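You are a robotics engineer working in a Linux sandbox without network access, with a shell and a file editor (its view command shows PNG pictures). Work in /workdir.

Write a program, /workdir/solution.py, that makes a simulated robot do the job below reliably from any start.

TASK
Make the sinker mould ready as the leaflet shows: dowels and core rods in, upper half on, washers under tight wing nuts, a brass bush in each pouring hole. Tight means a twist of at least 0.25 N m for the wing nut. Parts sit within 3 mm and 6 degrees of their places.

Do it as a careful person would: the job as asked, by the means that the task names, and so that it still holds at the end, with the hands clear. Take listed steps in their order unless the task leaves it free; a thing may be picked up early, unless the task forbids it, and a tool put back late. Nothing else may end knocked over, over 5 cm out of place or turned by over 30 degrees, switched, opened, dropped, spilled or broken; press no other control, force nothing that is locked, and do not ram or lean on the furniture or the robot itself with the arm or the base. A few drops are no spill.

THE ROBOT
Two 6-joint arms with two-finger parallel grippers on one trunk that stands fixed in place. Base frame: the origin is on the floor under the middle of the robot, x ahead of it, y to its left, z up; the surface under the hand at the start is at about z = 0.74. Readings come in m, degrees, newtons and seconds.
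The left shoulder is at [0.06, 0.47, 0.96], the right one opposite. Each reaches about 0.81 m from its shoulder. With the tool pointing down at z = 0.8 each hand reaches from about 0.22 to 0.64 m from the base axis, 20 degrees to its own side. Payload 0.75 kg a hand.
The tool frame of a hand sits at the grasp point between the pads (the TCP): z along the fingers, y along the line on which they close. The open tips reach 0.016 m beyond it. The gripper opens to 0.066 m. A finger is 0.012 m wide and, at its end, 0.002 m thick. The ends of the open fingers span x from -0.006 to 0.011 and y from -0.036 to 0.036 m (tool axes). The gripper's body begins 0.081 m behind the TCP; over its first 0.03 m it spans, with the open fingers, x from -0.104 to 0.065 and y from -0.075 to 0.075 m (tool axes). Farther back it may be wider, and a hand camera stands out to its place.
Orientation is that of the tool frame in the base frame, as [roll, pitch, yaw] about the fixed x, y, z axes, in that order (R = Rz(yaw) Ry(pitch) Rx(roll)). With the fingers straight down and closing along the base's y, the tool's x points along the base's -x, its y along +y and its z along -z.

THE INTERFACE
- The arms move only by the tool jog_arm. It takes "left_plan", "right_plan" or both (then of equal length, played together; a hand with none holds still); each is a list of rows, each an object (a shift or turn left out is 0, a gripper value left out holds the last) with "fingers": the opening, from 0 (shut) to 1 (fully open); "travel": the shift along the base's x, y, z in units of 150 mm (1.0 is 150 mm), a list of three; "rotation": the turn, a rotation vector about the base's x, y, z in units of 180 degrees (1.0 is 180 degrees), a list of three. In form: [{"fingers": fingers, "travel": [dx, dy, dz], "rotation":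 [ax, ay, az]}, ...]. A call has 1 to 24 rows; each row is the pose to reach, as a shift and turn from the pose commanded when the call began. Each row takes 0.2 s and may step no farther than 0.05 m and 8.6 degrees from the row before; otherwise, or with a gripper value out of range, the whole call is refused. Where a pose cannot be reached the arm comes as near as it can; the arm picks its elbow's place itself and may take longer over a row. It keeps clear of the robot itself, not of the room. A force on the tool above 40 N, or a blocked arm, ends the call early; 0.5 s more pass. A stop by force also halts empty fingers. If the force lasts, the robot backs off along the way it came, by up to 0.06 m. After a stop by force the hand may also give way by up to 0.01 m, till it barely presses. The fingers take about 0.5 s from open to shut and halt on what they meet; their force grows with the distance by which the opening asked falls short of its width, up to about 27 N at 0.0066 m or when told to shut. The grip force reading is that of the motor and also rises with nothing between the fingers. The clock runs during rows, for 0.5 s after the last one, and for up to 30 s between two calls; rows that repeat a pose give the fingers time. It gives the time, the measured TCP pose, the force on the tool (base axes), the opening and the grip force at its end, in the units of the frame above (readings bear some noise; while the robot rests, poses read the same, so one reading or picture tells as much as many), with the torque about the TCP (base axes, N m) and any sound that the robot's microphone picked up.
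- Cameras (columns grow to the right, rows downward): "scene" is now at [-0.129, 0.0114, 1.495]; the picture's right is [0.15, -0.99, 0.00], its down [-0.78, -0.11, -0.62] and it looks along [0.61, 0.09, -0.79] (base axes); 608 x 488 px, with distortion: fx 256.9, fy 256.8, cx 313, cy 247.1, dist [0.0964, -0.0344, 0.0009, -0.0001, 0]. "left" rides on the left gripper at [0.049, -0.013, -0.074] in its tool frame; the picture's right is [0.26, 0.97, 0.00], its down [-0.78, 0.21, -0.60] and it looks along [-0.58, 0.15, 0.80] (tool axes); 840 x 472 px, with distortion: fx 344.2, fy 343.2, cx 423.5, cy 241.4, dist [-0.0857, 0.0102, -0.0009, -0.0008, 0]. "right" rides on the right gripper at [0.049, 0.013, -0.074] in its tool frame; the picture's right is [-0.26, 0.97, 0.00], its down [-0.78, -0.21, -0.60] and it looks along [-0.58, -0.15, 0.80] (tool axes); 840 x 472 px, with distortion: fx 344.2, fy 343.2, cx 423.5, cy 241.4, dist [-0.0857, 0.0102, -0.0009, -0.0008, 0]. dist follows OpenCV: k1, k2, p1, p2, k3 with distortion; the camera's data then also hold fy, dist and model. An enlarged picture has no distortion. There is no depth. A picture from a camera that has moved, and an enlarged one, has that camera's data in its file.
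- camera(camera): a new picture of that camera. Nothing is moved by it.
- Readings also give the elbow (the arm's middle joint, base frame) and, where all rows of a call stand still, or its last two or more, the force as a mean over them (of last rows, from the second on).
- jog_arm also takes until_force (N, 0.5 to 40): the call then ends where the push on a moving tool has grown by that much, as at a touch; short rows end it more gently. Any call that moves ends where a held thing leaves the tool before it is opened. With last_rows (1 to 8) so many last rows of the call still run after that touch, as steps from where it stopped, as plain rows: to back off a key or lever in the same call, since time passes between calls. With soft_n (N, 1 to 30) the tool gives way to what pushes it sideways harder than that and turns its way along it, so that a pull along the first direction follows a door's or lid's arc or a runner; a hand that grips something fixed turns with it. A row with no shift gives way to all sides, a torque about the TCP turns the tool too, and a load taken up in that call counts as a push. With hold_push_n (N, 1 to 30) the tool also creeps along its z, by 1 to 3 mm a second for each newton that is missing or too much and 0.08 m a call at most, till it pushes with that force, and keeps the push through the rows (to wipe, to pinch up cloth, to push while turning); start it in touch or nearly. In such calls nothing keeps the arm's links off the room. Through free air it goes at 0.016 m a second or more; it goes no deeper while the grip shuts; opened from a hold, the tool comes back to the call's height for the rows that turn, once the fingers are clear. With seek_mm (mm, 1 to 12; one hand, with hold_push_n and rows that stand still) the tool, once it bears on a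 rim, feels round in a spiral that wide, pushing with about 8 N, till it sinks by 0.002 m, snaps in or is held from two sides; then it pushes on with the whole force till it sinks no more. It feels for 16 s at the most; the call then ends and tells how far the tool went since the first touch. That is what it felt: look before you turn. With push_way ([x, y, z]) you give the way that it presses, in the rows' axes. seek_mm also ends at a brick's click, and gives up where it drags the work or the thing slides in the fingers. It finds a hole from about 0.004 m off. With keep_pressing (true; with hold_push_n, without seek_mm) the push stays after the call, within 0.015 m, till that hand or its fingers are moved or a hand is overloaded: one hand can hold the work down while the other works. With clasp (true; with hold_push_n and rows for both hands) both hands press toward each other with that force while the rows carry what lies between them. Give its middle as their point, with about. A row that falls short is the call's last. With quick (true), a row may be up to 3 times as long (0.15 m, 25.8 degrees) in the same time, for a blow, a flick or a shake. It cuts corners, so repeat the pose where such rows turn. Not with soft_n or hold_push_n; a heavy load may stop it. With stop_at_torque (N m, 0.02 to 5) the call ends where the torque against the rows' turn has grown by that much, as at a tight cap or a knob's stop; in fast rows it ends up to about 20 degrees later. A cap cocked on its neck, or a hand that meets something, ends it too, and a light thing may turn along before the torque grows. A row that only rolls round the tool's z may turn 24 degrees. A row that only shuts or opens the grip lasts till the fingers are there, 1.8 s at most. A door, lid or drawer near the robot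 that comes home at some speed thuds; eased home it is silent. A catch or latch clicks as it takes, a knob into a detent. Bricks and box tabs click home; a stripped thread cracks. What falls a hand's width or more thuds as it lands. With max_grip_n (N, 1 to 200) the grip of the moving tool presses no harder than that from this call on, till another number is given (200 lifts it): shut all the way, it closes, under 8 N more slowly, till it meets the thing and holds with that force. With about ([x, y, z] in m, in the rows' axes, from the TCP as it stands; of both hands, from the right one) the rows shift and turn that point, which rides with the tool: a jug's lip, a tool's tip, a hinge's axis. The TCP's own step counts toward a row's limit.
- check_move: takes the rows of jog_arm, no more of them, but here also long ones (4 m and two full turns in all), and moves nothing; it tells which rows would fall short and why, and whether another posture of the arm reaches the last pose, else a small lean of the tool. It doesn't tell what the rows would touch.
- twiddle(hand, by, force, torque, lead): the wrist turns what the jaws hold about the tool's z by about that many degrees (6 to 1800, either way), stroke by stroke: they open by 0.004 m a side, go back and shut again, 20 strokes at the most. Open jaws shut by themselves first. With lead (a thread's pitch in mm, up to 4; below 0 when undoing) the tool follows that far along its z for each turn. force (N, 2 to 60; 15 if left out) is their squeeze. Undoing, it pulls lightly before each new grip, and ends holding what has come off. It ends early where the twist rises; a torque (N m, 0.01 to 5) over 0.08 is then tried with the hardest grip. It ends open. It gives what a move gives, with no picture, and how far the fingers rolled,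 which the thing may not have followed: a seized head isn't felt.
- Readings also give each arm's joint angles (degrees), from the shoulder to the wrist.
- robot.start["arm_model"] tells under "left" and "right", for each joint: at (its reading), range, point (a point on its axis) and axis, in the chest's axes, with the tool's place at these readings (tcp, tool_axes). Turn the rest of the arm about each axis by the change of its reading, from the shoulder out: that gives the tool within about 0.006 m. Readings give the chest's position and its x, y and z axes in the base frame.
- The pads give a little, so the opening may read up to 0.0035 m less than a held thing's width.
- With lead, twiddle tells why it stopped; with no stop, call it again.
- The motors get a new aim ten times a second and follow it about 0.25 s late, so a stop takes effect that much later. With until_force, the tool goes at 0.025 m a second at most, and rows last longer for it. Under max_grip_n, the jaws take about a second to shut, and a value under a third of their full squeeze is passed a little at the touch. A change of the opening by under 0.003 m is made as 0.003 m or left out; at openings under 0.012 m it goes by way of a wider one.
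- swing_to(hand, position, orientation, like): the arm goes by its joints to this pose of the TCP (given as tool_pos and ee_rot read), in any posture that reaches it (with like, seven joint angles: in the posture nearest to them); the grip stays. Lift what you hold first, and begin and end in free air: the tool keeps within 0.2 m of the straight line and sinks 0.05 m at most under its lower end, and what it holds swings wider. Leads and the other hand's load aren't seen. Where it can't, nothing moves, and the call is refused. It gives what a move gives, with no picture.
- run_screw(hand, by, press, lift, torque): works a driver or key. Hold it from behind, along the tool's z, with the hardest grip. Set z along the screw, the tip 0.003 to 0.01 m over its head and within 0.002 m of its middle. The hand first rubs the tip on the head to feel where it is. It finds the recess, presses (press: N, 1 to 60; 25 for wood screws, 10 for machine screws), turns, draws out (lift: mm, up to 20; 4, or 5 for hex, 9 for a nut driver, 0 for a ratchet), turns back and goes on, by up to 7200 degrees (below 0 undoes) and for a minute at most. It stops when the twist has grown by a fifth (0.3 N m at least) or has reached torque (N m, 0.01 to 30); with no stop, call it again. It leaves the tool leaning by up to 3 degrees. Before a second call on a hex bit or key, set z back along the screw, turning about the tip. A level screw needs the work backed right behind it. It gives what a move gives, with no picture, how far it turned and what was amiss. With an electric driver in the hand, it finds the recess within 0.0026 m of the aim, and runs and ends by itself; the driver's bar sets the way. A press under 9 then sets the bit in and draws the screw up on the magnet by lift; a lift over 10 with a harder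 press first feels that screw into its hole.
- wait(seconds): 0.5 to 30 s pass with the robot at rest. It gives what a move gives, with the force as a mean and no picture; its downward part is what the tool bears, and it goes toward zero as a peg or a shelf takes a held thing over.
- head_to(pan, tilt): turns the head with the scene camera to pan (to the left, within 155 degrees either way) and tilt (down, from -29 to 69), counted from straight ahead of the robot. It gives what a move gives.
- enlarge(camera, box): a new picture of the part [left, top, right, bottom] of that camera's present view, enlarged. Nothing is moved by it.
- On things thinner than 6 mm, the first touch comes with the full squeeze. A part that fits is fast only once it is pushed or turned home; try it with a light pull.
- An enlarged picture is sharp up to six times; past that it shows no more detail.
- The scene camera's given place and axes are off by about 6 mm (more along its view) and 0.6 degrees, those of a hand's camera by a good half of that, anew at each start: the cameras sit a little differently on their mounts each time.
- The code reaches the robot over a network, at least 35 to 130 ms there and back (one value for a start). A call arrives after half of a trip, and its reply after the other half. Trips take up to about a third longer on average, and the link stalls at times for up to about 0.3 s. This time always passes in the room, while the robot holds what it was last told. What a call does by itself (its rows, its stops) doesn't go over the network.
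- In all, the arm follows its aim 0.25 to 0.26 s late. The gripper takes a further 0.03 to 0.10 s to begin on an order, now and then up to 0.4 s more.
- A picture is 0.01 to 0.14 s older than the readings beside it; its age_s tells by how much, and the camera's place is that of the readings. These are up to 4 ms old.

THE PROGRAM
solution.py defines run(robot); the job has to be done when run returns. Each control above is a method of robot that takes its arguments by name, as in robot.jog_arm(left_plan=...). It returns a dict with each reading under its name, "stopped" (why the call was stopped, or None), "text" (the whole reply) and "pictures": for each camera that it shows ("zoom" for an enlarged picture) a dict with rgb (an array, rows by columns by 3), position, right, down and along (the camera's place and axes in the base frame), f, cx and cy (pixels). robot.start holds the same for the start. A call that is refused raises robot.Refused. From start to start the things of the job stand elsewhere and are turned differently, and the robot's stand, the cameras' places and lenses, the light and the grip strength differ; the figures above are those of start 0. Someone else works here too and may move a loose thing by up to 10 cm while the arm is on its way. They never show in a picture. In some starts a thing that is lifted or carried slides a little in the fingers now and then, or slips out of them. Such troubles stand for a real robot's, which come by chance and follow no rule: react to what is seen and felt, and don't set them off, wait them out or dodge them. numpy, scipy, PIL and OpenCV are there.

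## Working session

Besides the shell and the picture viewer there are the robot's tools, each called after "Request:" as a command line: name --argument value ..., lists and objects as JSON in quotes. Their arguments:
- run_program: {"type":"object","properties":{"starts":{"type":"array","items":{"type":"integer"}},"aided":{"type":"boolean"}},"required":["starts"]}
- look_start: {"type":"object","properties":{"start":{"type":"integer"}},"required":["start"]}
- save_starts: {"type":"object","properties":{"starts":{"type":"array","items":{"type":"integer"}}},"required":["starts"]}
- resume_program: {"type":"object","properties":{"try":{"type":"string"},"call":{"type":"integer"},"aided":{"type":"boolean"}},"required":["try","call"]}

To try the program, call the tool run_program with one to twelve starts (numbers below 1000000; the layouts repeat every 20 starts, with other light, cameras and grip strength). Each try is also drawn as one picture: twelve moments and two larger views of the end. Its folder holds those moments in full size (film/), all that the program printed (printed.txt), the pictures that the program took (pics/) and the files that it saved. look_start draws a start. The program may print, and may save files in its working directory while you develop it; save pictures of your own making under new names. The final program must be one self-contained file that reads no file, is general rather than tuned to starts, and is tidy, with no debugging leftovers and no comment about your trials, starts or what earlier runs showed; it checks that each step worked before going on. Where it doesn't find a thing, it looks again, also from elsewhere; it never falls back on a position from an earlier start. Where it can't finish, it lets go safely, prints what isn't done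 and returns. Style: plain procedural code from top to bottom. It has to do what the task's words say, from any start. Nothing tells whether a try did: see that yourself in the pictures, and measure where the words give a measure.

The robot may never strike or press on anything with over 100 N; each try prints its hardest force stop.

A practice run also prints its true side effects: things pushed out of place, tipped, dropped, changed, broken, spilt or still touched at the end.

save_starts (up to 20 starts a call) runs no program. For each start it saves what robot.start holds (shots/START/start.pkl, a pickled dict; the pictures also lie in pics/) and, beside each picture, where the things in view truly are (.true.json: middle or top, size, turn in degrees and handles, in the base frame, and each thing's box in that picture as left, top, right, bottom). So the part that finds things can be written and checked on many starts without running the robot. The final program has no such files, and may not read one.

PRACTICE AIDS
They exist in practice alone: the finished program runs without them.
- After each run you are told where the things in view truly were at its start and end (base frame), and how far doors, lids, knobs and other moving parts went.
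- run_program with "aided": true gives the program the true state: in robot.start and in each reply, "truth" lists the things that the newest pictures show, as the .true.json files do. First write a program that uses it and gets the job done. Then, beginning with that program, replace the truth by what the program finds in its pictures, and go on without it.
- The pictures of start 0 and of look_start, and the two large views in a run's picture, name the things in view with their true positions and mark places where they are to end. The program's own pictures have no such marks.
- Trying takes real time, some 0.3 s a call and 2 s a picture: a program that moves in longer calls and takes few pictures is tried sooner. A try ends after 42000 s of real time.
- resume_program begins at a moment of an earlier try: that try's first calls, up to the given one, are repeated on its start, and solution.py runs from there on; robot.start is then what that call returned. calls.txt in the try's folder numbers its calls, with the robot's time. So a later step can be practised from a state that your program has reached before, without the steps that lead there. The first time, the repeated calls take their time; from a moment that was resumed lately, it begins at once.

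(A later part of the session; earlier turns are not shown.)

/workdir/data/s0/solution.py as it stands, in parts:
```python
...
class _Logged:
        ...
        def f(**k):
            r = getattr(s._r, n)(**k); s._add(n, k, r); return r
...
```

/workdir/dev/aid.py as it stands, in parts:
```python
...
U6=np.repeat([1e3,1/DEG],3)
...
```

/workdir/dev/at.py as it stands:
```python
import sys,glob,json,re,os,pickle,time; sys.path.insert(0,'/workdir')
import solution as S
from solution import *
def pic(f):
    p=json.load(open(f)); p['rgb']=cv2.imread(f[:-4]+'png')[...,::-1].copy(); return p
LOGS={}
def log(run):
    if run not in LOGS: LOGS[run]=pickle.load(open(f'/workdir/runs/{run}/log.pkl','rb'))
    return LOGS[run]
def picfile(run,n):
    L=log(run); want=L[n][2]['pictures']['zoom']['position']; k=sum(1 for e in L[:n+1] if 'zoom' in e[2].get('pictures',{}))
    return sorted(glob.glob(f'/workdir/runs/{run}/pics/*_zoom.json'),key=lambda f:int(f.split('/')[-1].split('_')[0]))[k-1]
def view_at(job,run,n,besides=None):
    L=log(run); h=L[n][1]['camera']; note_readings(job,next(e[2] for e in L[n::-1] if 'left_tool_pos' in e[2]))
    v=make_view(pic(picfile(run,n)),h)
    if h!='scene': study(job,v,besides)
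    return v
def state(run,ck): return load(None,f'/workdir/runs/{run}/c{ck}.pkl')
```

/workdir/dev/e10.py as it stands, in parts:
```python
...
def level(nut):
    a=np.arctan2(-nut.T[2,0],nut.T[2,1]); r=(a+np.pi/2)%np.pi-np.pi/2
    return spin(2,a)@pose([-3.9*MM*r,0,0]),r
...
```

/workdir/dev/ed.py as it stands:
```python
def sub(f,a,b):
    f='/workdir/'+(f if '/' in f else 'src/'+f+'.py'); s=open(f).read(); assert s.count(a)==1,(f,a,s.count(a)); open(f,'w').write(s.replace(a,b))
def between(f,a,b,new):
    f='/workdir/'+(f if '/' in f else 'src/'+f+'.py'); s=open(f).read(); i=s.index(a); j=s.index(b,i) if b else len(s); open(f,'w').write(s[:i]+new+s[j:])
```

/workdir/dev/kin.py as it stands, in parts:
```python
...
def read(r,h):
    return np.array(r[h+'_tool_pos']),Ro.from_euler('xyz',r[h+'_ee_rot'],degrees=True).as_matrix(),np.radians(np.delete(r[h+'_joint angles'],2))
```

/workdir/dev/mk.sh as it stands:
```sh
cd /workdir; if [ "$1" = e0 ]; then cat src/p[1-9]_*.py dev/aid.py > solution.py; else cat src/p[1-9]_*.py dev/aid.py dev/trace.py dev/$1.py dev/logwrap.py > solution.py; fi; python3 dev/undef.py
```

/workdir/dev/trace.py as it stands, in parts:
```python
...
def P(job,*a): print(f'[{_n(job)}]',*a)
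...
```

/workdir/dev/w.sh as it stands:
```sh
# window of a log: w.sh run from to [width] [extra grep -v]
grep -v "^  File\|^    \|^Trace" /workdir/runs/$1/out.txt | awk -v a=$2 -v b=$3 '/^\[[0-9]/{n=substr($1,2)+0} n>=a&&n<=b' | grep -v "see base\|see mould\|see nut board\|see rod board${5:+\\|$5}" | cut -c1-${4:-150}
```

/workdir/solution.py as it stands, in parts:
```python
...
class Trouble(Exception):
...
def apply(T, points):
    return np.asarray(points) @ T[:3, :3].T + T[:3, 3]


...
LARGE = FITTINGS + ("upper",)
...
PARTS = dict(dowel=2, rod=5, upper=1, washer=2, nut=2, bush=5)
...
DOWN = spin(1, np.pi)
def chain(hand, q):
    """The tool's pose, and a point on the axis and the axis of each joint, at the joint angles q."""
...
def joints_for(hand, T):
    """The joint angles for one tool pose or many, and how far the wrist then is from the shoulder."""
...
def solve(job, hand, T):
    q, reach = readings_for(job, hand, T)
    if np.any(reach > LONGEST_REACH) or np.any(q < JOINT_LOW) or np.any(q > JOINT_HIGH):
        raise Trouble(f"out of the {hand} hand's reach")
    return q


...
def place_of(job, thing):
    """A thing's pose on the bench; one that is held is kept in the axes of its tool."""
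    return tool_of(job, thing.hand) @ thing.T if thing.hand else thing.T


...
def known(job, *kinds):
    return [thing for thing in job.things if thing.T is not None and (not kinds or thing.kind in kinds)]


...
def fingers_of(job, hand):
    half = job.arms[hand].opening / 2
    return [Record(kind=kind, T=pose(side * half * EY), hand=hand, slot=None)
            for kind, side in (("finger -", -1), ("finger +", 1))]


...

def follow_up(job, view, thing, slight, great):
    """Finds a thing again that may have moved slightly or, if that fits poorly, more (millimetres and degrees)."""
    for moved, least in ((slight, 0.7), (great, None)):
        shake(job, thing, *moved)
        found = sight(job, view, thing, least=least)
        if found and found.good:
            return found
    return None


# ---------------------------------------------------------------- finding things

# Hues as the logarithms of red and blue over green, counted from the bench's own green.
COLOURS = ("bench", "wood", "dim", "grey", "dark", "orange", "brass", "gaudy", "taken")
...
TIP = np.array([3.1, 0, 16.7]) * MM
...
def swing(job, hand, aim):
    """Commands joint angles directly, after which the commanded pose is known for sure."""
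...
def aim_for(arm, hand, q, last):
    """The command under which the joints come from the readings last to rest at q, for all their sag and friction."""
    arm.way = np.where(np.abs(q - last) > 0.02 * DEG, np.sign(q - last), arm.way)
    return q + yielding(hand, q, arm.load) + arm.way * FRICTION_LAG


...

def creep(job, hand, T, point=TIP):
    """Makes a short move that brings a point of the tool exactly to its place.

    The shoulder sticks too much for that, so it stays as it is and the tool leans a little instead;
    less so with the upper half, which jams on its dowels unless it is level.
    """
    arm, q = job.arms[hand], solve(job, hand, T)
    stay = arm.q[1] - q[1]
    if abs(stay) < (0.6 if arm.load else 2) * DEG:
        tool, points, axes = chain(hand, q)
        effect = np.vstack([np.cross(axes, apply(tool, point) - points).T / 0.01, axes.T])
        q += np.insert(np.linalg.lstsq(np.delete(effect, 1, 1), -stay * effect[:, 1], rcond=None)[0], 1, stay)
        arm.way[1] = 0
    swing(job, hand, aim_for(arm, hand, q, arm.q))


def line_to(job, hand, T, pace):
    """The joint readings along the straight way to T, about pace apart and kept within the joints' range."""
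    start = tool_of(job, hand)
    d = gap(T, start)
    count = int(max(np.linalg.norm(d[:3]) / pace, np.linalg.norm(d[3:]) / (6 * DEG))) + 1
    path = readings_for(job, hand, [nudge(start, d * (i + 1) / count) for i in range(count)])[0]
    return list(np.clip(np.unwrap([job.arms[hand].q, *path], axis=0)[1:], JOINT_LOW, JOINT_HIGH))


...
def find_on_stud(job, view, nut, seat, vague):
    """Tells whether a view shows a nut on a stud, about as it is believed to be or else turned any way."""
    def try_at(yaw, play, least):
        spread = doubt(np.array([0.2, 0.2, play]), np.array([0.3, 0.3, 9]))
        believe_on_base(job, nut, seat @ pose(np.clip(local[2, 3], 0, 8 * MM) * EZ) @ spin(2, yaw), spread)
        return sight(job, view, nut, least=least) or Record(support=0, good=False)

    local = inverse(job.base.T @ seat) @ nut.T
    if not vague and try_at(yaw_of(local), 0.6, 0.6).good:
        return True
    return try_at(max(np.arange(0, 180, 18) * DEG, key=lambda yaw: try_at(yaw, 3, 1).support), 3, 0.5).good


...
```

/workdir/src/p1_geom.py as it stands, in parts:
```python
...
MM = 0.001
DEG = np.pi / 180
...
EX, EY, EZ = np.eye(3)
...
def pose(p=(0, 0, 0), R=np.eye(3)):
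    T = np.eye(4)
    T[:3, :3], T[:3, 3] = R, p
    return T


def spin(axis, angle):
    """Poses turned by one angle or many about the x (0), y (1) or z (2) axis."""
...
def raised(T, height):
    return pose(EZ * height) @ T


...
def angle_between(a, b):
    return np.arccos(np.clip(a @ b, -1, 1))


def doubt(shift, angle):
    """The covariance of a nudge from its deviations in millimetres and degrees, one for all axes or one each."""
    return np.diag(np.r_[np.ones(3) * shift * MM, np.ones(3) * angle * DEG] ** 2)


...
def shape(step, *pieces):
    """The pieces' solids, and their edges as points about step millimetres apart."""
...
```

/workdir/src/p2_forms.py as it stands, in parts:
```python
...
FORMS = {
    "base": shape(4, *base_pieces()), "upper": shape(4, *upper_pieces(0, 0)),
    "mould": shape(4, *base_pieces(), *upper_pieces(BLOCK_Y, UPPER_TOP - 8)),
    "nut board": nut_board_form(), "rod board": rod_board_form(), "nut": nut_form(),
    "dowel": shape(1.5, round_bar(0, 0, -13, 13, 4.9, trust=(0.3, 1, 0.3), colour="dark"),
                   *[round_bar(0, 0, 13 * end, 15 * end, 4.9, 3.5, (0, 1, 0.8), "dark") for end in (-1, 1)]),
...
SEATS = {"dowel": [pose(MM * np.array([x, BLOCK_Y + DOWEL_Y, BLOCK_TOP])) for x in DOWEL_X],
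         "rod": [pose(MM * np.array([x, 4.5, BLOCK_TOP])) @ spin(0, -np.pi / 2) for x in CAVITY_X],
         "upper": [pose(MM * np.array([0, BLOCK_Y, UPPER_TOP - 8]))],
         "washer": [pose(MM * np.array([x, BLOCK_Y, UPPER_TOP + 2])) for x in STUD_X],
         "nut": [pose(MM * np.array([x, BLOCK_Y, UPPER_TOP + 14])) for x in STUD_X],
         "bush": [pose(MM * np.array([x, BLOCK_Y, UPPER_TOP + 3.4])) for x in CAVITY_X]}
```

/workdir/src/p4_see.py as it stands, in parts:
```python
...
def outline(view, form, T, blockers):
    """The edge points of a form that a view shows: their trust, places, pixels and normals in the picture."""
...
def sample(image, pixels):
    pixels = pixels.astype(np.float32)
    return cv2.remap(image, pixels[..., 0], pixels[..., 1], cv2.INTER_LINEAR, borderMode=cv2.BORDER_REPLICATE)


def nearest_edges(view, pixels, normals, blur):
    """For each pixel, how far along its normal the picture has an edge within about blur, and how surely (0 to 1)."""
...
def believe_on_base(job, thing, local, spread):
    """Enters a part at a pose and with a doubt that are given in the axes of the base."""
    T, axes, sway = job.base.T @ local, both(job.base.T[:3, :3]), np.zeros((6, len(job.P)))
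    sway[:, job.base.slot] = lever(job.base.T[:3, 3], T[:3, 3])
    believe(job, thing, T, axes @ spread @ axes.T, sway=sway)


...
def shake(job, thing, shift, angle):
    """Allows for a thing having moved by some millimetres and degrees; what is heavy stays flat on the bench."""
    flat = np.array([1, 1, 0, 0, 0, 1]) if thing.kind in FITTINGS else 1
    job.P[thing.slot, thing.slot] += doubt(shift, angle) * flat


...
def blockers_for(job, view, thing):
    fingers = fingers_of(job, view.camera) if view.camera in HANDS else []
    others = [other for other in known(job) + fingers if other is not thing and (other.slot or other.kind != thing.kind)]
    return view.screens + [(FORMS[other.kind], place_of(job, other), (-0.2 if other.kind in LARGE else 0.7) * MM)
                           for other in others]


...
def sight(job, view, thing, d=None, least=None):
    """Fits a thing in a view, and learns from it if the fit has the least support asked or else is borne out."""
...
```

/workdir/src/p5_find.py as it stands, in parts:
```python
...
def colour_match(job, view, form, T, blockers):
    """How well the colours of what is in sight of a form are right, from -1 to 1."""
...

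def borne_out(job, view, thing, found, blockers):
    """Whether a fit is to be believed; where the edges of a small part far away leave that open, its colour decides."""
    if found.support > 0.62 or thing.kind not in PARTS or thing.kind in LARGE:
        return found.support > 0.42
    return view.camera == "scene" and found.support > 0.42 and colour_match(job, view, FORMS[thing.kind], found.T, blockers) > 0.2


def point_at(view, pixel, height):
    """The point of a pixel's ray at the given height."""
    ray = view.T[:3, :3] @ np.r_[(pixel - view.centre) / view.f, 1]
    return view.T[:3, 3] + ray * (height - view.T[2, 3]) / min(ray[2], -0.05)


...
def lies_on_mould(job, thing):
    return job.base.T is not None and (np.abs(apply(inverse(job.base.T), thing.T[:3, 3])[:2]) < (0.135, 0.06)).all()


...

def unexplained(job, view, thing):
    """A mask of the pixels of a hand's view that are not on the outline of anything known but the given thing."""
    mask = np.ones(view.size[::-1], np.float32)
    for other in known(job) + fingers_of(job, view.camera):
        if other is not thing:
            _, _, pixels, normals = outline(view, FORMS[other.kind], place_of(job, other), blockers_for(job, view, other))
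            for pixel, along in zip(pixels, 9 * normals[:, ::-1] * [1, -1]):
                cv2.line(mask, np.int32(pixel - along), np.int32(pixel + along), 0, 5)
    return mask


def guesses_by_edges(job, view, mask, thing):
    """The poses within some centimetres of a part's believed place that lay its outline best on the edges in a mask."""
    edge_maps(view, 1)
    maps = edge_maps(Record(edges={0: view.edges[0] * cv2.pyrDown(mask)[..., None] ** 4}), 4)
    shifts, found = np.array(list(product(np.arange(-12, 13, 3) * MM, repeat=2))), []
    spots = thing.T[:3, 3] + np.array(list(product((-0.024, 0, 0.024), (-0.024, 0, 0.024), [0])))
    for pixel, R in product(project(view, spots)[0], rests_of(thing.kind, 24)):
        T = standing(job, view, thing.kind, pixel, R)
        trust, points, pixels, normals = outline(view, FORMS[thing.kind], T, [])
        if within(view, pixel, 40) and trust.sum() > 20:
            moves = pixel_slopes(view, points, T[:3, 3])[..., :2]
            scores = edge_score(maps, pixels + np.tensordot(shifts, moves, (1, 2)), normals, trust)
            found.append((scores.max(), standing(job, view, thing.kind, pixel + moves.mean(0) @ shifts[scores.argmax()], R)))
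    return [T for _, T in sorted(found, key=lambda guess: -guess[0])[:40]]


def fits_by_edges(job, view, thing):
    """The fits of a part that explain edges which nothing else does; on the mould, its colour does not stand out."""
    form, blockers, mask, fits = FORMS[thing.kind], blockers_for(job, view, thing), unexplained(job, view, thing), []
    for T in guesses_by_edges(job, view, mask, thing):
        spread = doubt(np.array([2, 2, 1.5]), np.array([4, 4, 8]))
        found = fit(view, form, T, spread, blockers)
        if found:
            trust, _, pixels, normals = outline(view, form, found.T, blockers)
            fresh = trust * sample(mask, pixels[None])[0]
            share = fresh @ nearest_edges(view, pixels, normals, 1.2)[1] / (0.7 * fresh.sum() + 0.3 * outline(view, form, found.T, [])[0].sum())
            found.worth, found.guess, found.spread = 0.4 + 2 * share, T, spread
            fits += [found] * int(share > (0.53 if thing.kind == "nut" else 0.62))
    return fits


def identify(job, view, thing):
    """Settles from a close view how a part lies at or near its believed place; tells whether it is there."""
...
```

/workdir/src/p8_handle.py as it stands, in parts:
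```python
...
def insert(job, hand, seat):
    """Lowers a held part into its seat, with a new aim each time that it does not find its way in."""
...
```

```bash
cd /workdir; cat > /tmp/t.py <<'E'
import sys; sys.path.insert(0,'/workdir/dev')
from at import *
run='042_start149'
for ck,n in((996,1014),(1014,1016),(1019,1035),(1035,1039),(1042,1055),(1055,1057),(1060,1073),(1126,1142),(1142,1158),(1158,1160)):
    job=state(run,ck); nut=job.things[13]; v=view_at(job,run,n,nut); t=time.time(); r=identify(job,v,nut)
    print(n,r,(nut.T[:3,3]*1e3).round(1),nut.T[:3,2].round(2),round(angle_between(nut.T[:3,2],EZ)/DEG),round(time.time()-t,1))
run='042_start150'
for ck,n in((682,684),(700,702),(718,720),(736,738)):
    job=state(run,ck); nut=job.things[13]; v=view_at(job,run,n,nut); shake(job,nut,3,6); f=sight(job,v,nut,least=1); T=nut.T
    print(n,round(f.support,2),(f.d*U6).round(1),end=' false: ')
    for dx in(-.034,-.017,.017,.034,.051,.068):
        nut.T=pose(job.base.T[:3,0]*dx)@T; f=sight(job,v,nut,least=1); print(f and round(f.support,2),end=' ')
    print()
E
python3 /tmp/t.py; bash dev/w.sh 042_start150 775 1060 200 | grep -v "on stud" | head -70
```

```text
1014 True [ 568.  -267.1  746.5] [ 0.72 -0.48 -0.5 ] 120 1.2
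1016 True [ 568.1 -267.3  746.7] [ 0.72 -0.5  -0.49] 119 1.0
1035 True [ 568.  -267.5  746.7] [ 0.73 -0.49 -0.47] 118 0.9
1039 True [ 567.8 -267.9  746.9] [ 0.72 -0.48 -0.5 ] 120 1.9
1055 True [ 568.6 -267.7  746.1] [ 0.72 -0.47 -0.51] 120 1.5
1057 True [ 568.5 -267.8  746.4] [ 0.72 -0.47 -0.51] 121 2.1
1073 True [ 568.5 -267.6  746.5] [ 0.72 -0.47 -0.5 ] 120 1.6
1142 True [ 569.7 -266.4  746.1] [ 0.74 -0.49 -0.46] 117 1.7
1158 True [ 570.3 -266.9  746.5] [ 0.72 -0.5  -0.48] 118 0.7
1160 True [ 570.4 -266.4  746.7] [ 0.72 -0.49 -0.49] 119 1.0
684 0.34 [ 2.4 -2.8 -1.7 -1.7  8.2 16.2] false: 0.33 None 0.28 None None None 
702 0.44 [-2.   1.9 -8.3  0.7 -4.4  8.1] false: 0.23 None 0.27 0.0 None None 
[775] discover right ['nut#13']
[775] inspect nut#14 True [353.4, -327.7, 747.6] [-0.7, 0.4, 0.9] tilt 91
[778] discover left ['nut#13']
[778] inspect bush#19 True [562.5, 168.0, 763.1] [-3.2, -0.9, 3.1] err[4.3, -6.0, 1.2] tilt 3/0
[780] discover left ['nut#13']
[780] inspect bush#17 True [562.4, 213.9, 763.7] [-2.8, -1.0, 2.9] err[4.6, -6.1, 1.6] tilt 1/0
[782] discover left ['nut#13']
[782] inspect bush#18 True [563.0, 260.2, 763.5] [-3.0, -1.2, 3.1] err[5.0, -6.0, 1.6] tilt 1/0
[784] discover left ['nut#13']
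[784] inspect bush#16 True [569.7, 420.3, 751.1] [0.0, 0.1, 0.2] err[6.7, -5.7, 0.3] tilt 87/90
[786] discover left ['nut#13']
[786] inspect bush#15 True [481.3, 421.3, 751.1] [-0.4, -0.3, 0.5] err[6.9, -5.0, 0.7] tilt 88/90
[786] PICK nut#14 [352.7, -327.2, 748.6] up [0.0, 1.0, -0.02] right grip 23 cost 31.6/0.2
[789]   see nut  0.78 w128 [0.1, -0.1, 0.0, 1.2, 0.1, 0.3] tilt 90
[791]   see nut  0.77 w133 [0.2, -0.1, 0.0, 1.8, -0.4, -0.1] tilt 89
[792]   jaws 19.4 -> 19.9 N 0.2
[798]   jaws 0.0 -> 9.5 N 30.4
[800]   see nut held 0.78 w106 [-0.1, 0.1, -0.0, -0.3, 1.4, 2.2] tilt 90
[800] SET DOWN [421.4, -73.8, 800.5] [ 0.1 -0.5  0.9] q [ 28.  44.  95.  85.  56. -44.]
[803]   see nut held 0.74 w110 [0.1, -0.1, 0.0, 0.7, 1.7, -0.6] tilt 31
[810]   jaws 16.4 -> 16.0 N 0.0
[813]   see nut  0.72 w166 [0.5, -1.1, -0.8, -0.4, 1.1, 0.1] tilt 1
[813] PICK nut#14 [423.2, -79.7, 797.2] up [-0.02, -0.01, 1.0] right grip 0 cost 0.6/0.1
[815]   see nut  0.69 w190 [-0.4, -1.3, 0.3, 0.5, -1.6, -0.9] tilt 1
[817]   see nut  0.71 w194 [-0.1, -0.1, -0.0, 0.3, -0.8, -0.0] tilt 1
[818]   jaws 25.3 -> 25.5 N 0.0
[823]   jaws 0.0 -> 14.8 N 30.4
[825]   see nut held 0.75 w155 [0.2, -0.0, 0.1, 0.1, 2.3, 0.0] tilt 2
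[825] INSERT [106.0, 18.0, 62.0]
[828]   see nut held 0.76 w159 [0.0, 0.0, -0.0, 0.5, 0.1, 0.3] tilt 0
[833]   see nut held 0.75 w159 [0.0, -0.0, -0.0, -0.0, 0.2, 0.0] tilt 1
[833]   misfit [[1.3, 0.4, 13.9]] F [3.8 8.  0.1]
[836]   misfit [[0.6, 0.9, 13.1]] F [5.  8.5 1.5]
[839]   misfit [[-0.3, 0.4, 9.7]] F [5.7 9.3 1.6]
[840]   misfit [[0.1, -0.2, 7.4]] F [ 6.2 11.4  8.1]
[841]   misfit [[0.2, -0.1, 7.4]] F [5.6 8.8 9.6]
[842]   misfit [[0.3, -0.0, 7.4]] F [ 4.6  7.  11.6]
[842]   misfit [[0.3, -0.0, 7.4]] F [ 4.6  7.  11.6]
[845] CAUGHT [-0.5, -0.1, 0.2] [6.3 8.3 9.5] [ -7.8 -13.9 -11.9]
[846]   jaws 58.0 -> 57.7 N 0.1
[852]   jaws 22.0 -> 21.6 N 0.0
[855]   jaws 58.0 -> 58.0 N 0.0
[858]   jaws 22.0 -> 21.8 N 0.0
[861]   jaws 58.0 -> 58.0 N 0.1
[864]   jaws 22.0 -> 22.1 N 0.0
[867]   jaws 58.0 -> 57.7 N 0.0
[871]   jaws 22.0 -> 21.8 N 0.0
[874]   jaws 58.0 -> 58.0 N 0.1
[878]   jaws 22.0 -> 21.8 N 0.1
[881]   jaws 58.0 -> 58.0 N 0.0
[885]   jaws 22.0 -> 22.1 N 0.1
[888]   jaws 58.0 -> 58.0 N 0.0
[893]   jaws 22.0 -> 22.1 N 0.0
[896]   jaws 58.0 -> 58.5 N 0.1
[900]   jaws 22.0 -> 22.4 N 0.0
[903]   jaws 58.0 -> 58.0 N 0.0
[907]   jaws 22.0 -> 21.8 N 0.0
[910]   jaws 58.0 -> 58.0 N 0.1
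[914]   jaws 22.0 -> 22.1 N 0.2
[920] TIGHTEN True [0.46, 0.55, 0.51, 0.13]
[921]   jaws 58.0 -> 58.5 N 0.0
[923] SEATED nut#14 [-0.3, 0.4, 1.4] 0.1
[929] discover right ['nut#13']
[929] !inspect nut#13 False [517.8, -84.4, 759.7] None 
[931] inspect nut#13 True [488.1, -130.8, 798.0] [8.8, 2.6, 3.7] tilt 0
!! the nut is not on its stud
[932] CLEAR
[946] discover scene ['nut#13']
[946] SURVEY doubts [] rss 350
[948] inspect nut#13 True [496.9, -128.1, 798.0] [0.4, -0.2, 0.9] tilt 0Traceback (most recent call last):
  File "/tmp/t.py", line 10, in <module>
    print(n,round(f.support,2),(f.d*U6).round(1),end=' false: ')
                  ^^^^^^^^^
AttributeError: 'NoneType' object has no attribute 'support'
```

```bash
cd /workdir; cat > /tmp/t.py <<'E'
import sys; sys.path.insert(0,'/workdir/dev')
from at import *
run='042_start150'; ims=[]
for n,box in((684,(340,130,500,310)),(702,(340,130,500,310)),(700,(350,110,510,290)),(815,(340,130,500,310))):
    im=pic(picfile(run,n))['rgb'][...,::-1]; x0,y0,x1,y1=box; ims.append(cv2.resize(im[y0:y1,x0:x1],None,fx=2.6,fy=2.6,interpolation=cv2.INTER_CUBIC))
a=np.hstack(ims); b=[cv2.imread(f'/workdir/runs/{run}/v{n}.jpg') for n in(931,932)]; b=np.hstack(b); b=cv2.resize(b,(a.shape[1],b.shape[0]*a.shape[1]//b.shape[1]))
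cv2.imwrite('/workdir/m.png',np.vstack([a,b]))
E
python3 /tmp/t.py
```

```text
(no output)
```

View /workdir/m.png

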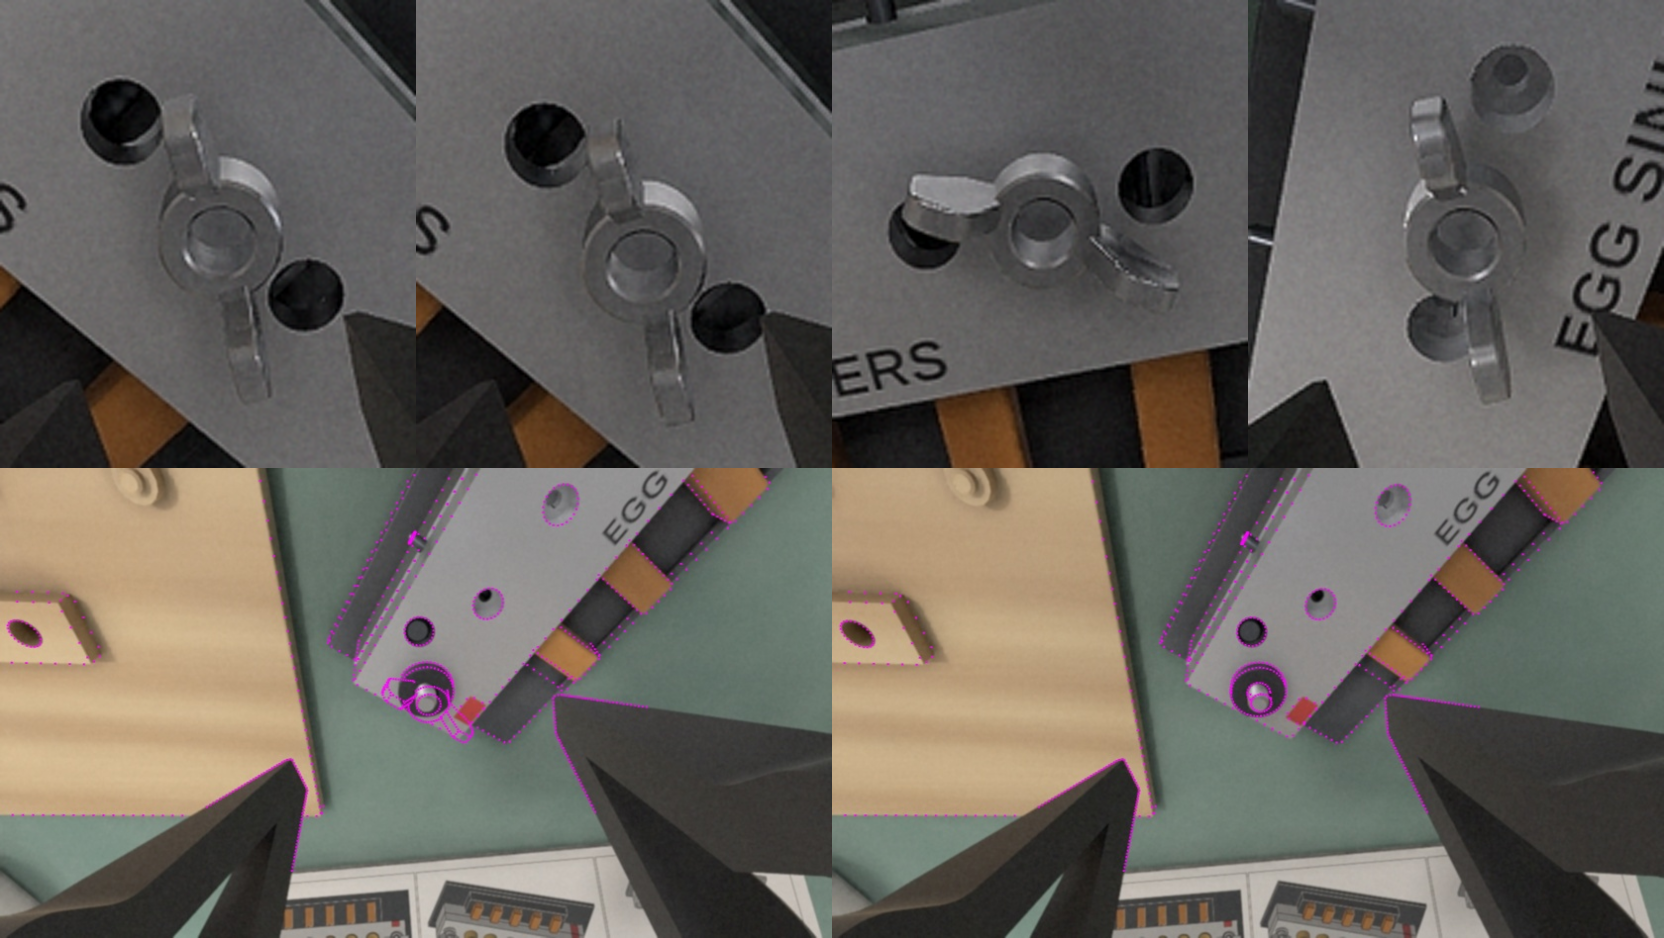

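```bash
cd /workdir; cat > dev/st.py <<'E'
import sys; sys.path.insert(0,'/workdir/dev')
from at import *
# positives/negatives for a nut on a stud
def measures(job,v,nut,seat):
    nut.T=None; nut.seat=None; nut.stud=None; nut.hand=None
    mask=unexplained(job,v,nut)
    nut.T=raised(job.base.T@seat,5*MM); form=FORMS['nut']
    fs=[]
    for yaw in np.arange(0,180,18)*DEG:
        believe_on_base(job,nut,seat@pose(5*MM*EZ)@spin(2,yaw),doubt(np.array([.2,.2,3]),np.array([.3,.3,9])))
        f=sight(job,v,nut,least=1)
        if f:
            trust,_,px,nr=outline(v,form,f.T,blockers_for(job,v,nut)); fresh=trust*sample(mask,px[None])[0]
            e=nearest_edges(v,px,nr,1.2)[1]
            fs.append((f.support,fresh@e/(fresh.sum()+1e-9),f.weight,colour_match(job,v,form,f.T,blockers_for(job,v,nut))))
    return np.round(max(fs),2).tolist() if fs else None, round(max(x[1] for x in fs),2) if fs else None
for run in sorted(glob.glob('/workdir/runs/04[12]_*'))[int(sys.argv[1])::2]:
    r=run.split('/')[-1]
    if not os.path.exists(run+'/log.pkl'): continue
    txt=open(run+'/out.txt').read(); L=log(r)
    cks=sorted(int(f.split('/c')[-1][:-4]) for f in glob.glob(run+'/c*.pkl'))
    zoom=[n for n,e in enumerate(L) if 'zoom' in e[2].get('pictures',{}) and e[1]['camera']!='scene']
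    for n in [int(x) for x in re.findall(r'\[(\d+)\] SEATED washer',txt)][:2]:
        if n in cks and n in zoom:
            job=state(r,n); v=view_at(job,r,n); nut=job.things[13]
            seat=min(SEATS['nut'],key=lambda s:np.linalg.norm((job.base.T@s-v.T)[:3,3])); print('NEG',r,n,measures(job,v,nut,seat),flush=True)
    for ck in cks:
        nx=[n for n in zoom if n>ck][:1]
        if nx and f'[{nx[0]}]   on stud' in txt:
            job=state(r,ck); nut=[t for t in job.things if t.stud is not None and t.seat is None][0]; seat=nut.stud; v=view_at(job,r,nx[0]); print('POS',r,nx[0],measures(job,v,nut,seat),flush=True)
    LOGS.clear()
E
(timeout 560 python3 dev/st.py 0 > /tmp/a.txt 2>&1 & timeout 560 python3 dev/st.py 1 > /tmp/b.txt 2>&1; wait); cat /tmp/a.txt /tmp/b.txt | sort | sed 's/_start/ /' | paste - - | cut -c1-200
```

```text
NEG 041 120 460 ([0.34, 0.15, 194.45, 0.51], np.float64(0.15))	NEG 041 120 492 ([0.45, 0.09, 141.89, 0.54], np.float64(0.09))
NEG 041 121 677 ([0.3, 0.01, 186.29, 0.56], np.float64(0.11))	NEG 041 121 726 ([0.44, 0.15, 179.07, 0.47], np.float64(0.16))
NEG 041 126 698 ([0.33, 0.06, 150.52, 0.57], np.float64(0.15))	NEG 041 126 749 ([0.64, 0.04, 14.69, 0.68], np.float64(0.15))
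NEG 041 127 638 ([0.32, 0.06, 172.2, 0.51], np.float64(0.07))	NEG 041 127 709 ([0.4, 0.07, 23.49, 0.69], np.float64(0.11))
NEG 041 129 553 ([0.34, 0.0, 25.63, 0.54], np.float64(0.04))	NEG 041 129 589 ([0.43, 0.1, 162.92, 0.5], np.float64(0.14))
NEG 041 130 587 ([0.38, 0.05, 200.49, 0.62], np.float64(0.06))	NEG 041 130 620 ([0.41, 0.18, 185.07, 0.47], np.float64(0.18))
NEG 041 131 467 ([0.27, 0.01, 190.38, 0.67], np.float64(0.01))	NEG 041 131 494 ([0.38, 0.13, 145.24, 0.44], np.float64(0.13))
NEG 041 134 448 ([0.32, 0.01, 180.01, 0.58], np.float64(0.03))	NEG 041 134 477 ([0.4, 0.07, 188.62, 0.33], np.float64(0.08))
NEG 041 135 478 ([0.35, 0.09, 152.5, 0.52], np.float64(0.11))	NEG 041 135 508 ([0.38, 0.08, 164.75, 0.45], np.float64(0.08))
NEG 042 141 593 ([0.32, 0.04, 187.61, 0.65], np.float64(0.14))	NEG 042 141 652 ([0.32, 0.09, 187.88, 0.61], np.float64(0.09))
NEG 042 142 531 ([0.3, 0.07, 105.18, 0.52], np.float64(0.07))	NEG 042 144 582 ([0.44, 0.0, 27.63, 0.49], np.float64(0.09))
NEG 042 144 610 ([0.41, 0.11, 188.62, 0.42], np.float64(0.11))	NEG 042 145 469 ([0.33, 0.01, 182.83, 0.69], np.float64(0.04))
NEG 042 145 520 ([0.32, 0.1, 188.17, 0.63], np.float64(0.1))	NEG 042 146 511 ([0.37, 0.1, 174.73, 0.52], np.float64(0.1))
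NEG 042 146 581 ([0.56, 0.0, 19.69, 0.72], np.float64(0.3))	NEG 042 148 422 ([0.26, 0.02, 182.29, 0.54], np.float64(0.03))
NEG 042 148 457 ([0.46, 0.03, 139.42, 0.42], np.float64(0.07))	NEG 042 149 772 ([0.3, 0.04, 189.94, 0.58], np.float64(0.08))
NEG 042 149 829 ([0.32, 0.0, 27.52, 0.61], np.float64(0.1))	NEG 042 150 626 ([0.3, 0.04, 189.88, 0.61], np.float64(0.09))
NEG 042 150 656 ([0.44, 0.01, 23.65, 0.57], np.float64(0.06))	NEG 042 152 537 ([0.36, 0.07, 199.49, 0.61], np.float64(0.08))
NEG 042 152 576 ([0.39, 0.07, 167.69, 0.5], np.float64(0.07))	NEG 042 153 520 ([0.34, 0.03, 194.77, 0.57], np.float64(0.03))
NEG 042 153 555 ([0.4, 0.01, 142.16, 0.54], np.float64(0.06))	NEG 042 156 558 ([0.31, 0.0, 189.65, 0.68], np.float64(0.2))
NEG 042 156 619 ([0.38, 0.2, 66.53, 0.58], np.float64(0.2))	NEG 042 157 456 ([0.3, 0.02, 199.49, 0.53], np.float64(0.05))
NEG 042 157 482 ([0.38, 0.06, 154.82, 0.56], np.float64(0.09))	POS 041 120 555 ([0.76, 0.75, 188.99, 0.46], np.float64(0.75))
POS 041 120 855 ([0.77, 0.77, 191.6, 0.94], np.float64(0.77))	POS 041 121 789 ([0.8, 0.8, 183.73, 0.72], np.float64(0.8))
POS 041 126 779 ([0.73, 0.75, 190.88, 0.63], np.float64(0.75))	POS 041 126 924 ([0.77, 0.77, 181.18, 0.81], np.float64(0.77))
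POS 041 127 790 ([0.74, 0.76, 187.99, 0.62], np.float64(0.76))	POS 041 127 934 ([0.69, 0.66, 190.88, 0.78], np.float64(0.66))
POS 041 129 1029 ([0.76, 0.77, 176.52, 0.68], np.float64(0.77))	POS 041 129 803 ([0.68, 0.69, 193.38, 0.81], np.float64(0.69))
POS 041 130 1065 ([0.68, 0.68, 186.05, 0.91], np.float64(0.68))	POS 041 130 862 ([0.74, 0.73, 189.88, 0.67], np.float64(0.73))
POS 041 131 557 ([0.77, 0.76, 188.99, 0.55], np.float64(0.76))	POS 041 131 640 ([0.72, 0.73, 193.38, 0.78], np.float64(0.73))
POS 041 131 640 ([0.72, 0.73, 193.38, 0.78], np.float64(0.73))	POS 041 131 640 ([0.73, 0.72, 193.38, 0.77], np.float64(0.73))
POS 041 131 800 ([0.76, 0.76, 188.99, 0.7], np.float64(0.76))	POS 041 134 732 ([0.72, 0.76, 191.83, 0.9], np.float64(0.76))
POS 041 134 810 ([0.75, 0.74, 194.77, 0.92], np.float64(0.74))	POS 041 135 579 ([0.72, 0.74, 191.11, 0.6], np.float64(0.74))
POS 041 135 676 ([0.79, 0.79, 190.05, 0.8], np.float64(0.8))	POS 041 135 676 ([0.79, 0.79, 190.05, 0.8], np.float64(0.8))
POS 041 135 676 ([0.79, 0.8, 190.05, 0.8], np.float64(0.8))	POS 041 135 750 ([0.73, 0.74, 182.84, 0.86], np.float64(0.74))
POS 042 141 716 ([0.75, 0.75, 186.73, 0.77], np.float64(0.75))	POS 042 141 871 ([0.74, 0.74, 149.21, 0.75], np.float64(0.74))
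POS 042 144 671 ([0.74, 0.73, 189.88, 0.61], np.float64(0.73))	POS 042 144 825 ([0.77, 0.78, 190.22, 0.85], np.float64(0.78))
POS 042 144 919 ([0.76, 0.78, 191.83, 0.87], np.float64(0.78))	POS 042 144 919 ([0.76, 0.78, 191.83, 0.87], np.float64(0.78))
POS 042 144 919 ([0.76, 0.78, 191.83, 0.87], np.float64(0.78))	POS 042 145 602 ([0.78, 0.78, 186.99, 0.69], np.float64(0.78))
POS 042 145 745 ([0.72, 0.76, 187.61, 0.81], np.float64(0.76))	POS 042 146 618 ([0.7, 0.7, 188.99, 0.57], np.float64(0.7))
POS 042 146 763 ([0.75, 0.74, 186.99, 0.72], np.float64(0.74))	POS 042 148 515 ([0.76, 0.75, 188.22, 0.59], np.float64(0.76))
POS 042 148 666 ([0.72, 0.71, 190.11, 0.8], np.float64(0.71))	POS 042 149 887 ([0.77, 0.76, 184.73, 0.76], np.float64(0.76))
POS 042 150 848 ([0.7, 0.71, 188.99, 0.66], np.float64(0.71))	POS 042 152 636 ([0.75, 0.75, 182.07, 0.68], np.float64(0.75))
POS 042 152 781 ([0.72, 0.71, 189.22, 0.67], np.float64(0.71))	POS 042 153 610 ([0.74, 0.75, 188.24, 0.75], np.float64(0.76))
POS 042 153 745 ([0.7, 0.73, 185.84, 0.75], np.float64(0.73))	POS 042 156 689 ([0.76, 0.74, 186.99, 0.75], np.float64(0.74))
POS 042 156 837 ([0.7, 0.75, 186.73, 0.79], np.float64(0.75))	POS 042 157 542 ([0.74, 0.73, 183.84, 0.59], np.float64(0.73))
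POS 042 157 684 ([0.75, 0.77, 186.99, 0.71], np.float64(0.77))	
```

```bash
cd /workdir; cat > /tmp/t.py <<'E'
import sys; sys.path.insert(0,'/workdir/dev')
from at import *
def share(job,v,nut,T):
    T0=nut.T; nut.T=None; mask=unexplained(job,v,nut); nut.T=T0; form=FORMS['nut']
    trust,_,px,nr=outline(v,form,T,blockers_for(job,v,nut)); fresh=trust*sample(mask,px[None])[0]
    return round(fresh@nearest_edges(v,px,nr,1.2)[1]/fresh.sum(),2)
run='042_start150'
for ck,n in((682,684),(700,702),(718,720),(736,738)):
    job=state(run,ck); nut=job.things[13]; v=view_at(job,run,n,nut); print(n,'grain',v.grain, (nut.T[:3,3]*1e3).round(), nut.kind)
    for sh in((0.7,1.5),(3,6)):
        shake(job,nut,*sh)
        for d in(np.zeros(6),None):
            f=sight(job,v,nut,d,least=1)
            print('  ',sh,d is None,f and (round(f.support,2),share(job,v,nut,f.T),(f.d*U6).round(1)))
E
python3 /tmp/t.py
```

```text
684 grain 0.027237445 [365. -42. 798.] nut
   (0.7, 1.5) False (np.float64(0.62), np.float64(0.61), array([-0.3, -1.7,  3.4, -0.4, -1.1,  0.5]))
   (0.7, 1.5) True (np.float64(0.61), np.float64(0.6), array([-0.3, -1.3,  1.8, -0.4, -1.3,  0.8]))
   (3, 6) False (np.float64(0.62), np.float64(0.61), array([-0.3, -1.6,  3. , -1. , -1.8,  0.5]))
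   (3, 6) True (np.float64(0.37), np.float64(0.37), array([ 0.7, -5.2,  7.3, 11.5,  0.5, 19.6]))
702 grain 0.027889047 [365. -43. 798.] nut
   (0.7, 1.5) False (np.float64(0.61), np.float64(0.61), array([-0.1, -0.6,  2. , -0.4, -0.5,  0.3]))
   (0.7, 1.5) True (np.float64(0.59), np.float64(0.61), array([-0.3, -0. ,  0.4,  0.1, -0.3,  0.6]))
   (3, 6) False (np.float64(0.61), np.float64(0.61), array([-0.1, -0.6,  2. , -0.6, -0.7,  0.4]))
   (3, 6) True (np.float64(0.48), np.float64(0.45), array([-1.4,  1. , -4.5,  2.8, -8.1,  7.8]))
720 grain 0.026865268 [365. -43. 798.] nut
   (0.7, 1.5) False (np.float64(0.59), np.float64(0.59), array([ 0.2, -1.1,  3.2,  0.3, -0.5,  0.2]))
   (0.7, 1.5) True (np.float64(0.59), np.float64(0.59), array([ 0.1, -0.8,  2.4, -0.1, -0.8,  0.5]))
   (3, 6) False (np.float64(0.59), np.float64(0.59), array([ 0.2, -1.1,  3.1,  0.2, -0.7,  0.3]))
   (3, 6) True (np.float64(0.55), np.float64(0.53), array([ -1.9,   2.6, -13.5,  -2.9,  -3.7,   8. ]))
738 grain 0.029402254 [365. -43. 798.] nut
   (0.7, 1.5) False (np.float64(0.6), np.float64(0.6), array([ 0. , -0.9,  3. , -0.4, -1.1, -0.1]))
   (0.7, 1.5) True (np.float64(0.56), np.float64(0.58), array([-0.1,  0.4, -1.7, -0.8, -1.3,  0.4]))
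   (3, 6) False (np.float64(0.61), np.float64(0.6), array([ 0.1, -1. ,  3.1, -0.7, -1.6,  0. ]))
   (3, 6) True (np.float64(0.43), np.float64(0.39), array([-2.3,  1.2, -5.9, -0. , -1.2,  8.2]))
```

```bash
cd /workdir; cat > /tmp/e.py <<'E'
import sys; sys.path.insert(0,'dev')
from ed import *
between('p4_see','def follow_up(',None,'''def follow_up(job, view, thing, slight, great):
    """Finds a thing again that may have moved slightly or, if that fits better, more (millimetres and degrees)."""
    shake(job, thing, *slight)
    near, before = sight(job, view, thing, least=0.7), job.P.copy()
    if near and near.good:
        return near
    shake(job, thing, *great)
    found = sight(job, view, thing, least=1)
    if near and (not found or near.support > found.support):
        job.P, found = before, near
    found = found and sight(job, view, thing, found.d)
    return found if found and found.good else None
''')
between('p5_find','def borne_out(','def point_at','''def unexplained(job, view, thing):
    """A mask of the pixels of a hand's view that are not on the outline of anything known but the given thing."""
    mask, place, thing.T = np.ones(view.size[::-1], np.float32), thing.T, None
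    for other in known(job) + fingers_of(job, view.camera):
        _, _, pixels, normals = outline(view, FORMS[other.kind], place_of(job, other), blockers_for(job, view, other))
        for pixel, along in zip(pixels, 9 * normals[:, ::-1] * [1, -1]):
            cv2.line(mask, np.int32(pixel - along), np.int32(pixel + along), 0, 5)
    thing.T = place
    return mask


def own_support(view, mask, form, T, blockers):
    """The share of a form's outline within a mask that lies on edges; what is hidden of it counts a little against it."""
    trust, _, pixels, normals = outline(view, form, T, blockers)
    own = trust * sample(mask, pixels[None])[0]
    return own @ nearest_edges(view, pixels, normals, 1.2)[1] / (0.7 * own.sum() + 0.3 * outline(view, form, T, [])[0].sum())


def borne_out(job, view, thing, found, blockers):
    """Whether a fit is to be believed.

    Where the edges leave that open, the colour decides for a part far away, and for a nut, which is as grey as the
    mould under it, the edges that nothing else explains.
    """
    form = FORMS[thing.kind]
    if not 0.42 < found.support < 0.62 or thing.kind not in PARTS or thing.kind in LARGE:
        return found.support > 0.42
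    if view.camera == "scene":
        return colour_match(job, view, form, found.T, blockers) > 0.2
    return (thing.kind == "nut" and not thing.hand and lies_on_mould(job, thing)
            and own_support(view, unexplained(job, view, thing), form, found.T, blockers) > 0.42)


''')
s=open('/workdir/src/p5_find.py').read(); i=s.rindex('def unexplained('); j=s.index('def guesses_by_edges'); open('/workdir/src/p5_find.py','w').write(s[:i]+s[j:])
between('p5_find','''            trust, _, pixels, normals = outline(view, form, found.T, blockers)
            fresh =''','            found.worth, found.guess','''            share = own_support(view, mask, form, found.T, blockers)
''')
sub('p8_handle','try_at(yaw, 3, 1).support), 3, 0.5).good','try_at(yaw, 3, 1).support), 3, None).good')
# creep
between('p7_move','def creep(','def line_to','''def creep(job, hand, T, point=TIP):
    """Makes a short move that brings a point of the tool exactly to its place.

    The shoulder sticks too much for that, so it stays as it is where a slight lean of the tool makes up for it;
    the lean is slighter with the upper half, which jams on its dowels unless it is level.
    """
    arm, q = job.arms[hand], solve(job, hand, T)
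    tool, points, axes = chain(hand, q)
    effect = np.vstack([np.cross(axes, apply(tool, point) - points).T / 0.01, axes.T])
    change = np.insert(np.linalg.lstsq(np.delete(effect, 1, 1), -effect[:, 1], rcond=None)[0], 1, 1) * (arm.q[1] - q[1])
    if np.linalg.norm(axes.T @ change) < (1 if arm.load else 3) * DEG and abs(change[1]) < (0.6 if arm.load else 2) * DEG:
        q += change
        arm.way[1] = 0
    swing(job, hand, aim_for(arm, hand, q, arm.q))


''')
E
python3 /tmp/e.py; bash dev/mk.sh e0; cat > /tmp/t.py <<'E'
import sys; sys.path.insert(0,'/workdir')
from solution import *
for r in(.3,.35,.4,.45,.5,.53,.56,.58):
  out=[]
  for lean in(-25,0,25):
    T=pose([.06+r,-.47,.81])@spin(1,lean*DEG)@DOWN; q,re=joints_for('right',T); tool,points,axes=chain('right',q)
    effect=np.vstack([np.cross(axes,apply(tool,TIP)-points).T/.01,axes.T]); ch=np.insert(np.linalg.lstsq(np.delete(effect,1,1),-effect[:,1],rcond=None)[0],1,1)
    q2=joints_for('right',raised(T,.001))[0]
    out.append(f'reach {re:.2f} lean/stay {np.linalg.norm(axes.T@ch):.2f} stay/mm {(q2-q)[1]/DEG:.2f} elbow {ch[2]:.1f}')
  print(r,' | '.join(out))
E
python3 /tmp/t.py
```

```text
0.3 reach 0.22 lean/stay 9.73 stay/mm -0.25 elbow -7.3 | reach 0.30 lean/stay 1.92 stay/mm -0.17 elbow -1.6 | reach 0.39 lean/stay 1.48 stay/mm -0.14 elbow -1.2
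0.35 reach 0.27 lean/stay 7.56 stay/mm -0.20 elbow -5.8 | reach 0.35 lean/stay 1.92 stay/mm -0.14 elbow -1.7 | reach 0.44 lean/stay 1.45 stay/mm -0.12 elbow -1.3
0.4 reach 0.32 lean/stay 5.73 stay/mm -0.17 elbow -4.6 | reach 0.40 lean/stay 1.85 stay/mm -0.13 elbow -1.8 | reach 0.49 lean/stay 1.36 stay/mm -0.11 elbow -1.4
0.45 reach 0.37 lean/stay 4.49 stay/mm -0.15 elbow -3.8 | reach 0.45 lean/stay 1.71 stay/mm -0.11 elbow -1.8 | reach 0.54 lean/stay 1.17 stay/mm -0.09 elbow -1.6
0.5 reach 0.42 lean/stay 3.56 stay/mm -0.13 elbow -3.3 | reach 0.50 lean/stay 1.48 stay/mm -0.10 elbow -1.9 | reach 0.59 lean/stay 0.72 stay/mm -0.08 elbow -1.8
0.53 reach 0.45 lean/stay 3.09 stay/mm -0.12 elbow -3.1 | reach 0.53 lean/stay 1.28 stay/mm -0.09 elbow -1.9 | reach 0.62 lean/stay 0.00 stay/mm -0.09 elbow -2.0
0.56 reach 0.48 lean/stay 2.64 stay/mm -0.11 elbow -2.9 | reach 0.56 lean/stay 1.02 stay/mm -0.08 elbow -1.9 | reach 0.65 lean/stay 0.00 stay/mm -0.09 elbow -2.0
0.58 reach 0.50 lean/stay 2.35 stay/mm -0.10 elbow -2.8 | reach 0.58 lean/stay 0.76 stay/mm -0.07 elbow -2.0 | reach 0.67 lean/stay 0.00 stay/mm -0.09 elbow -2.0
```

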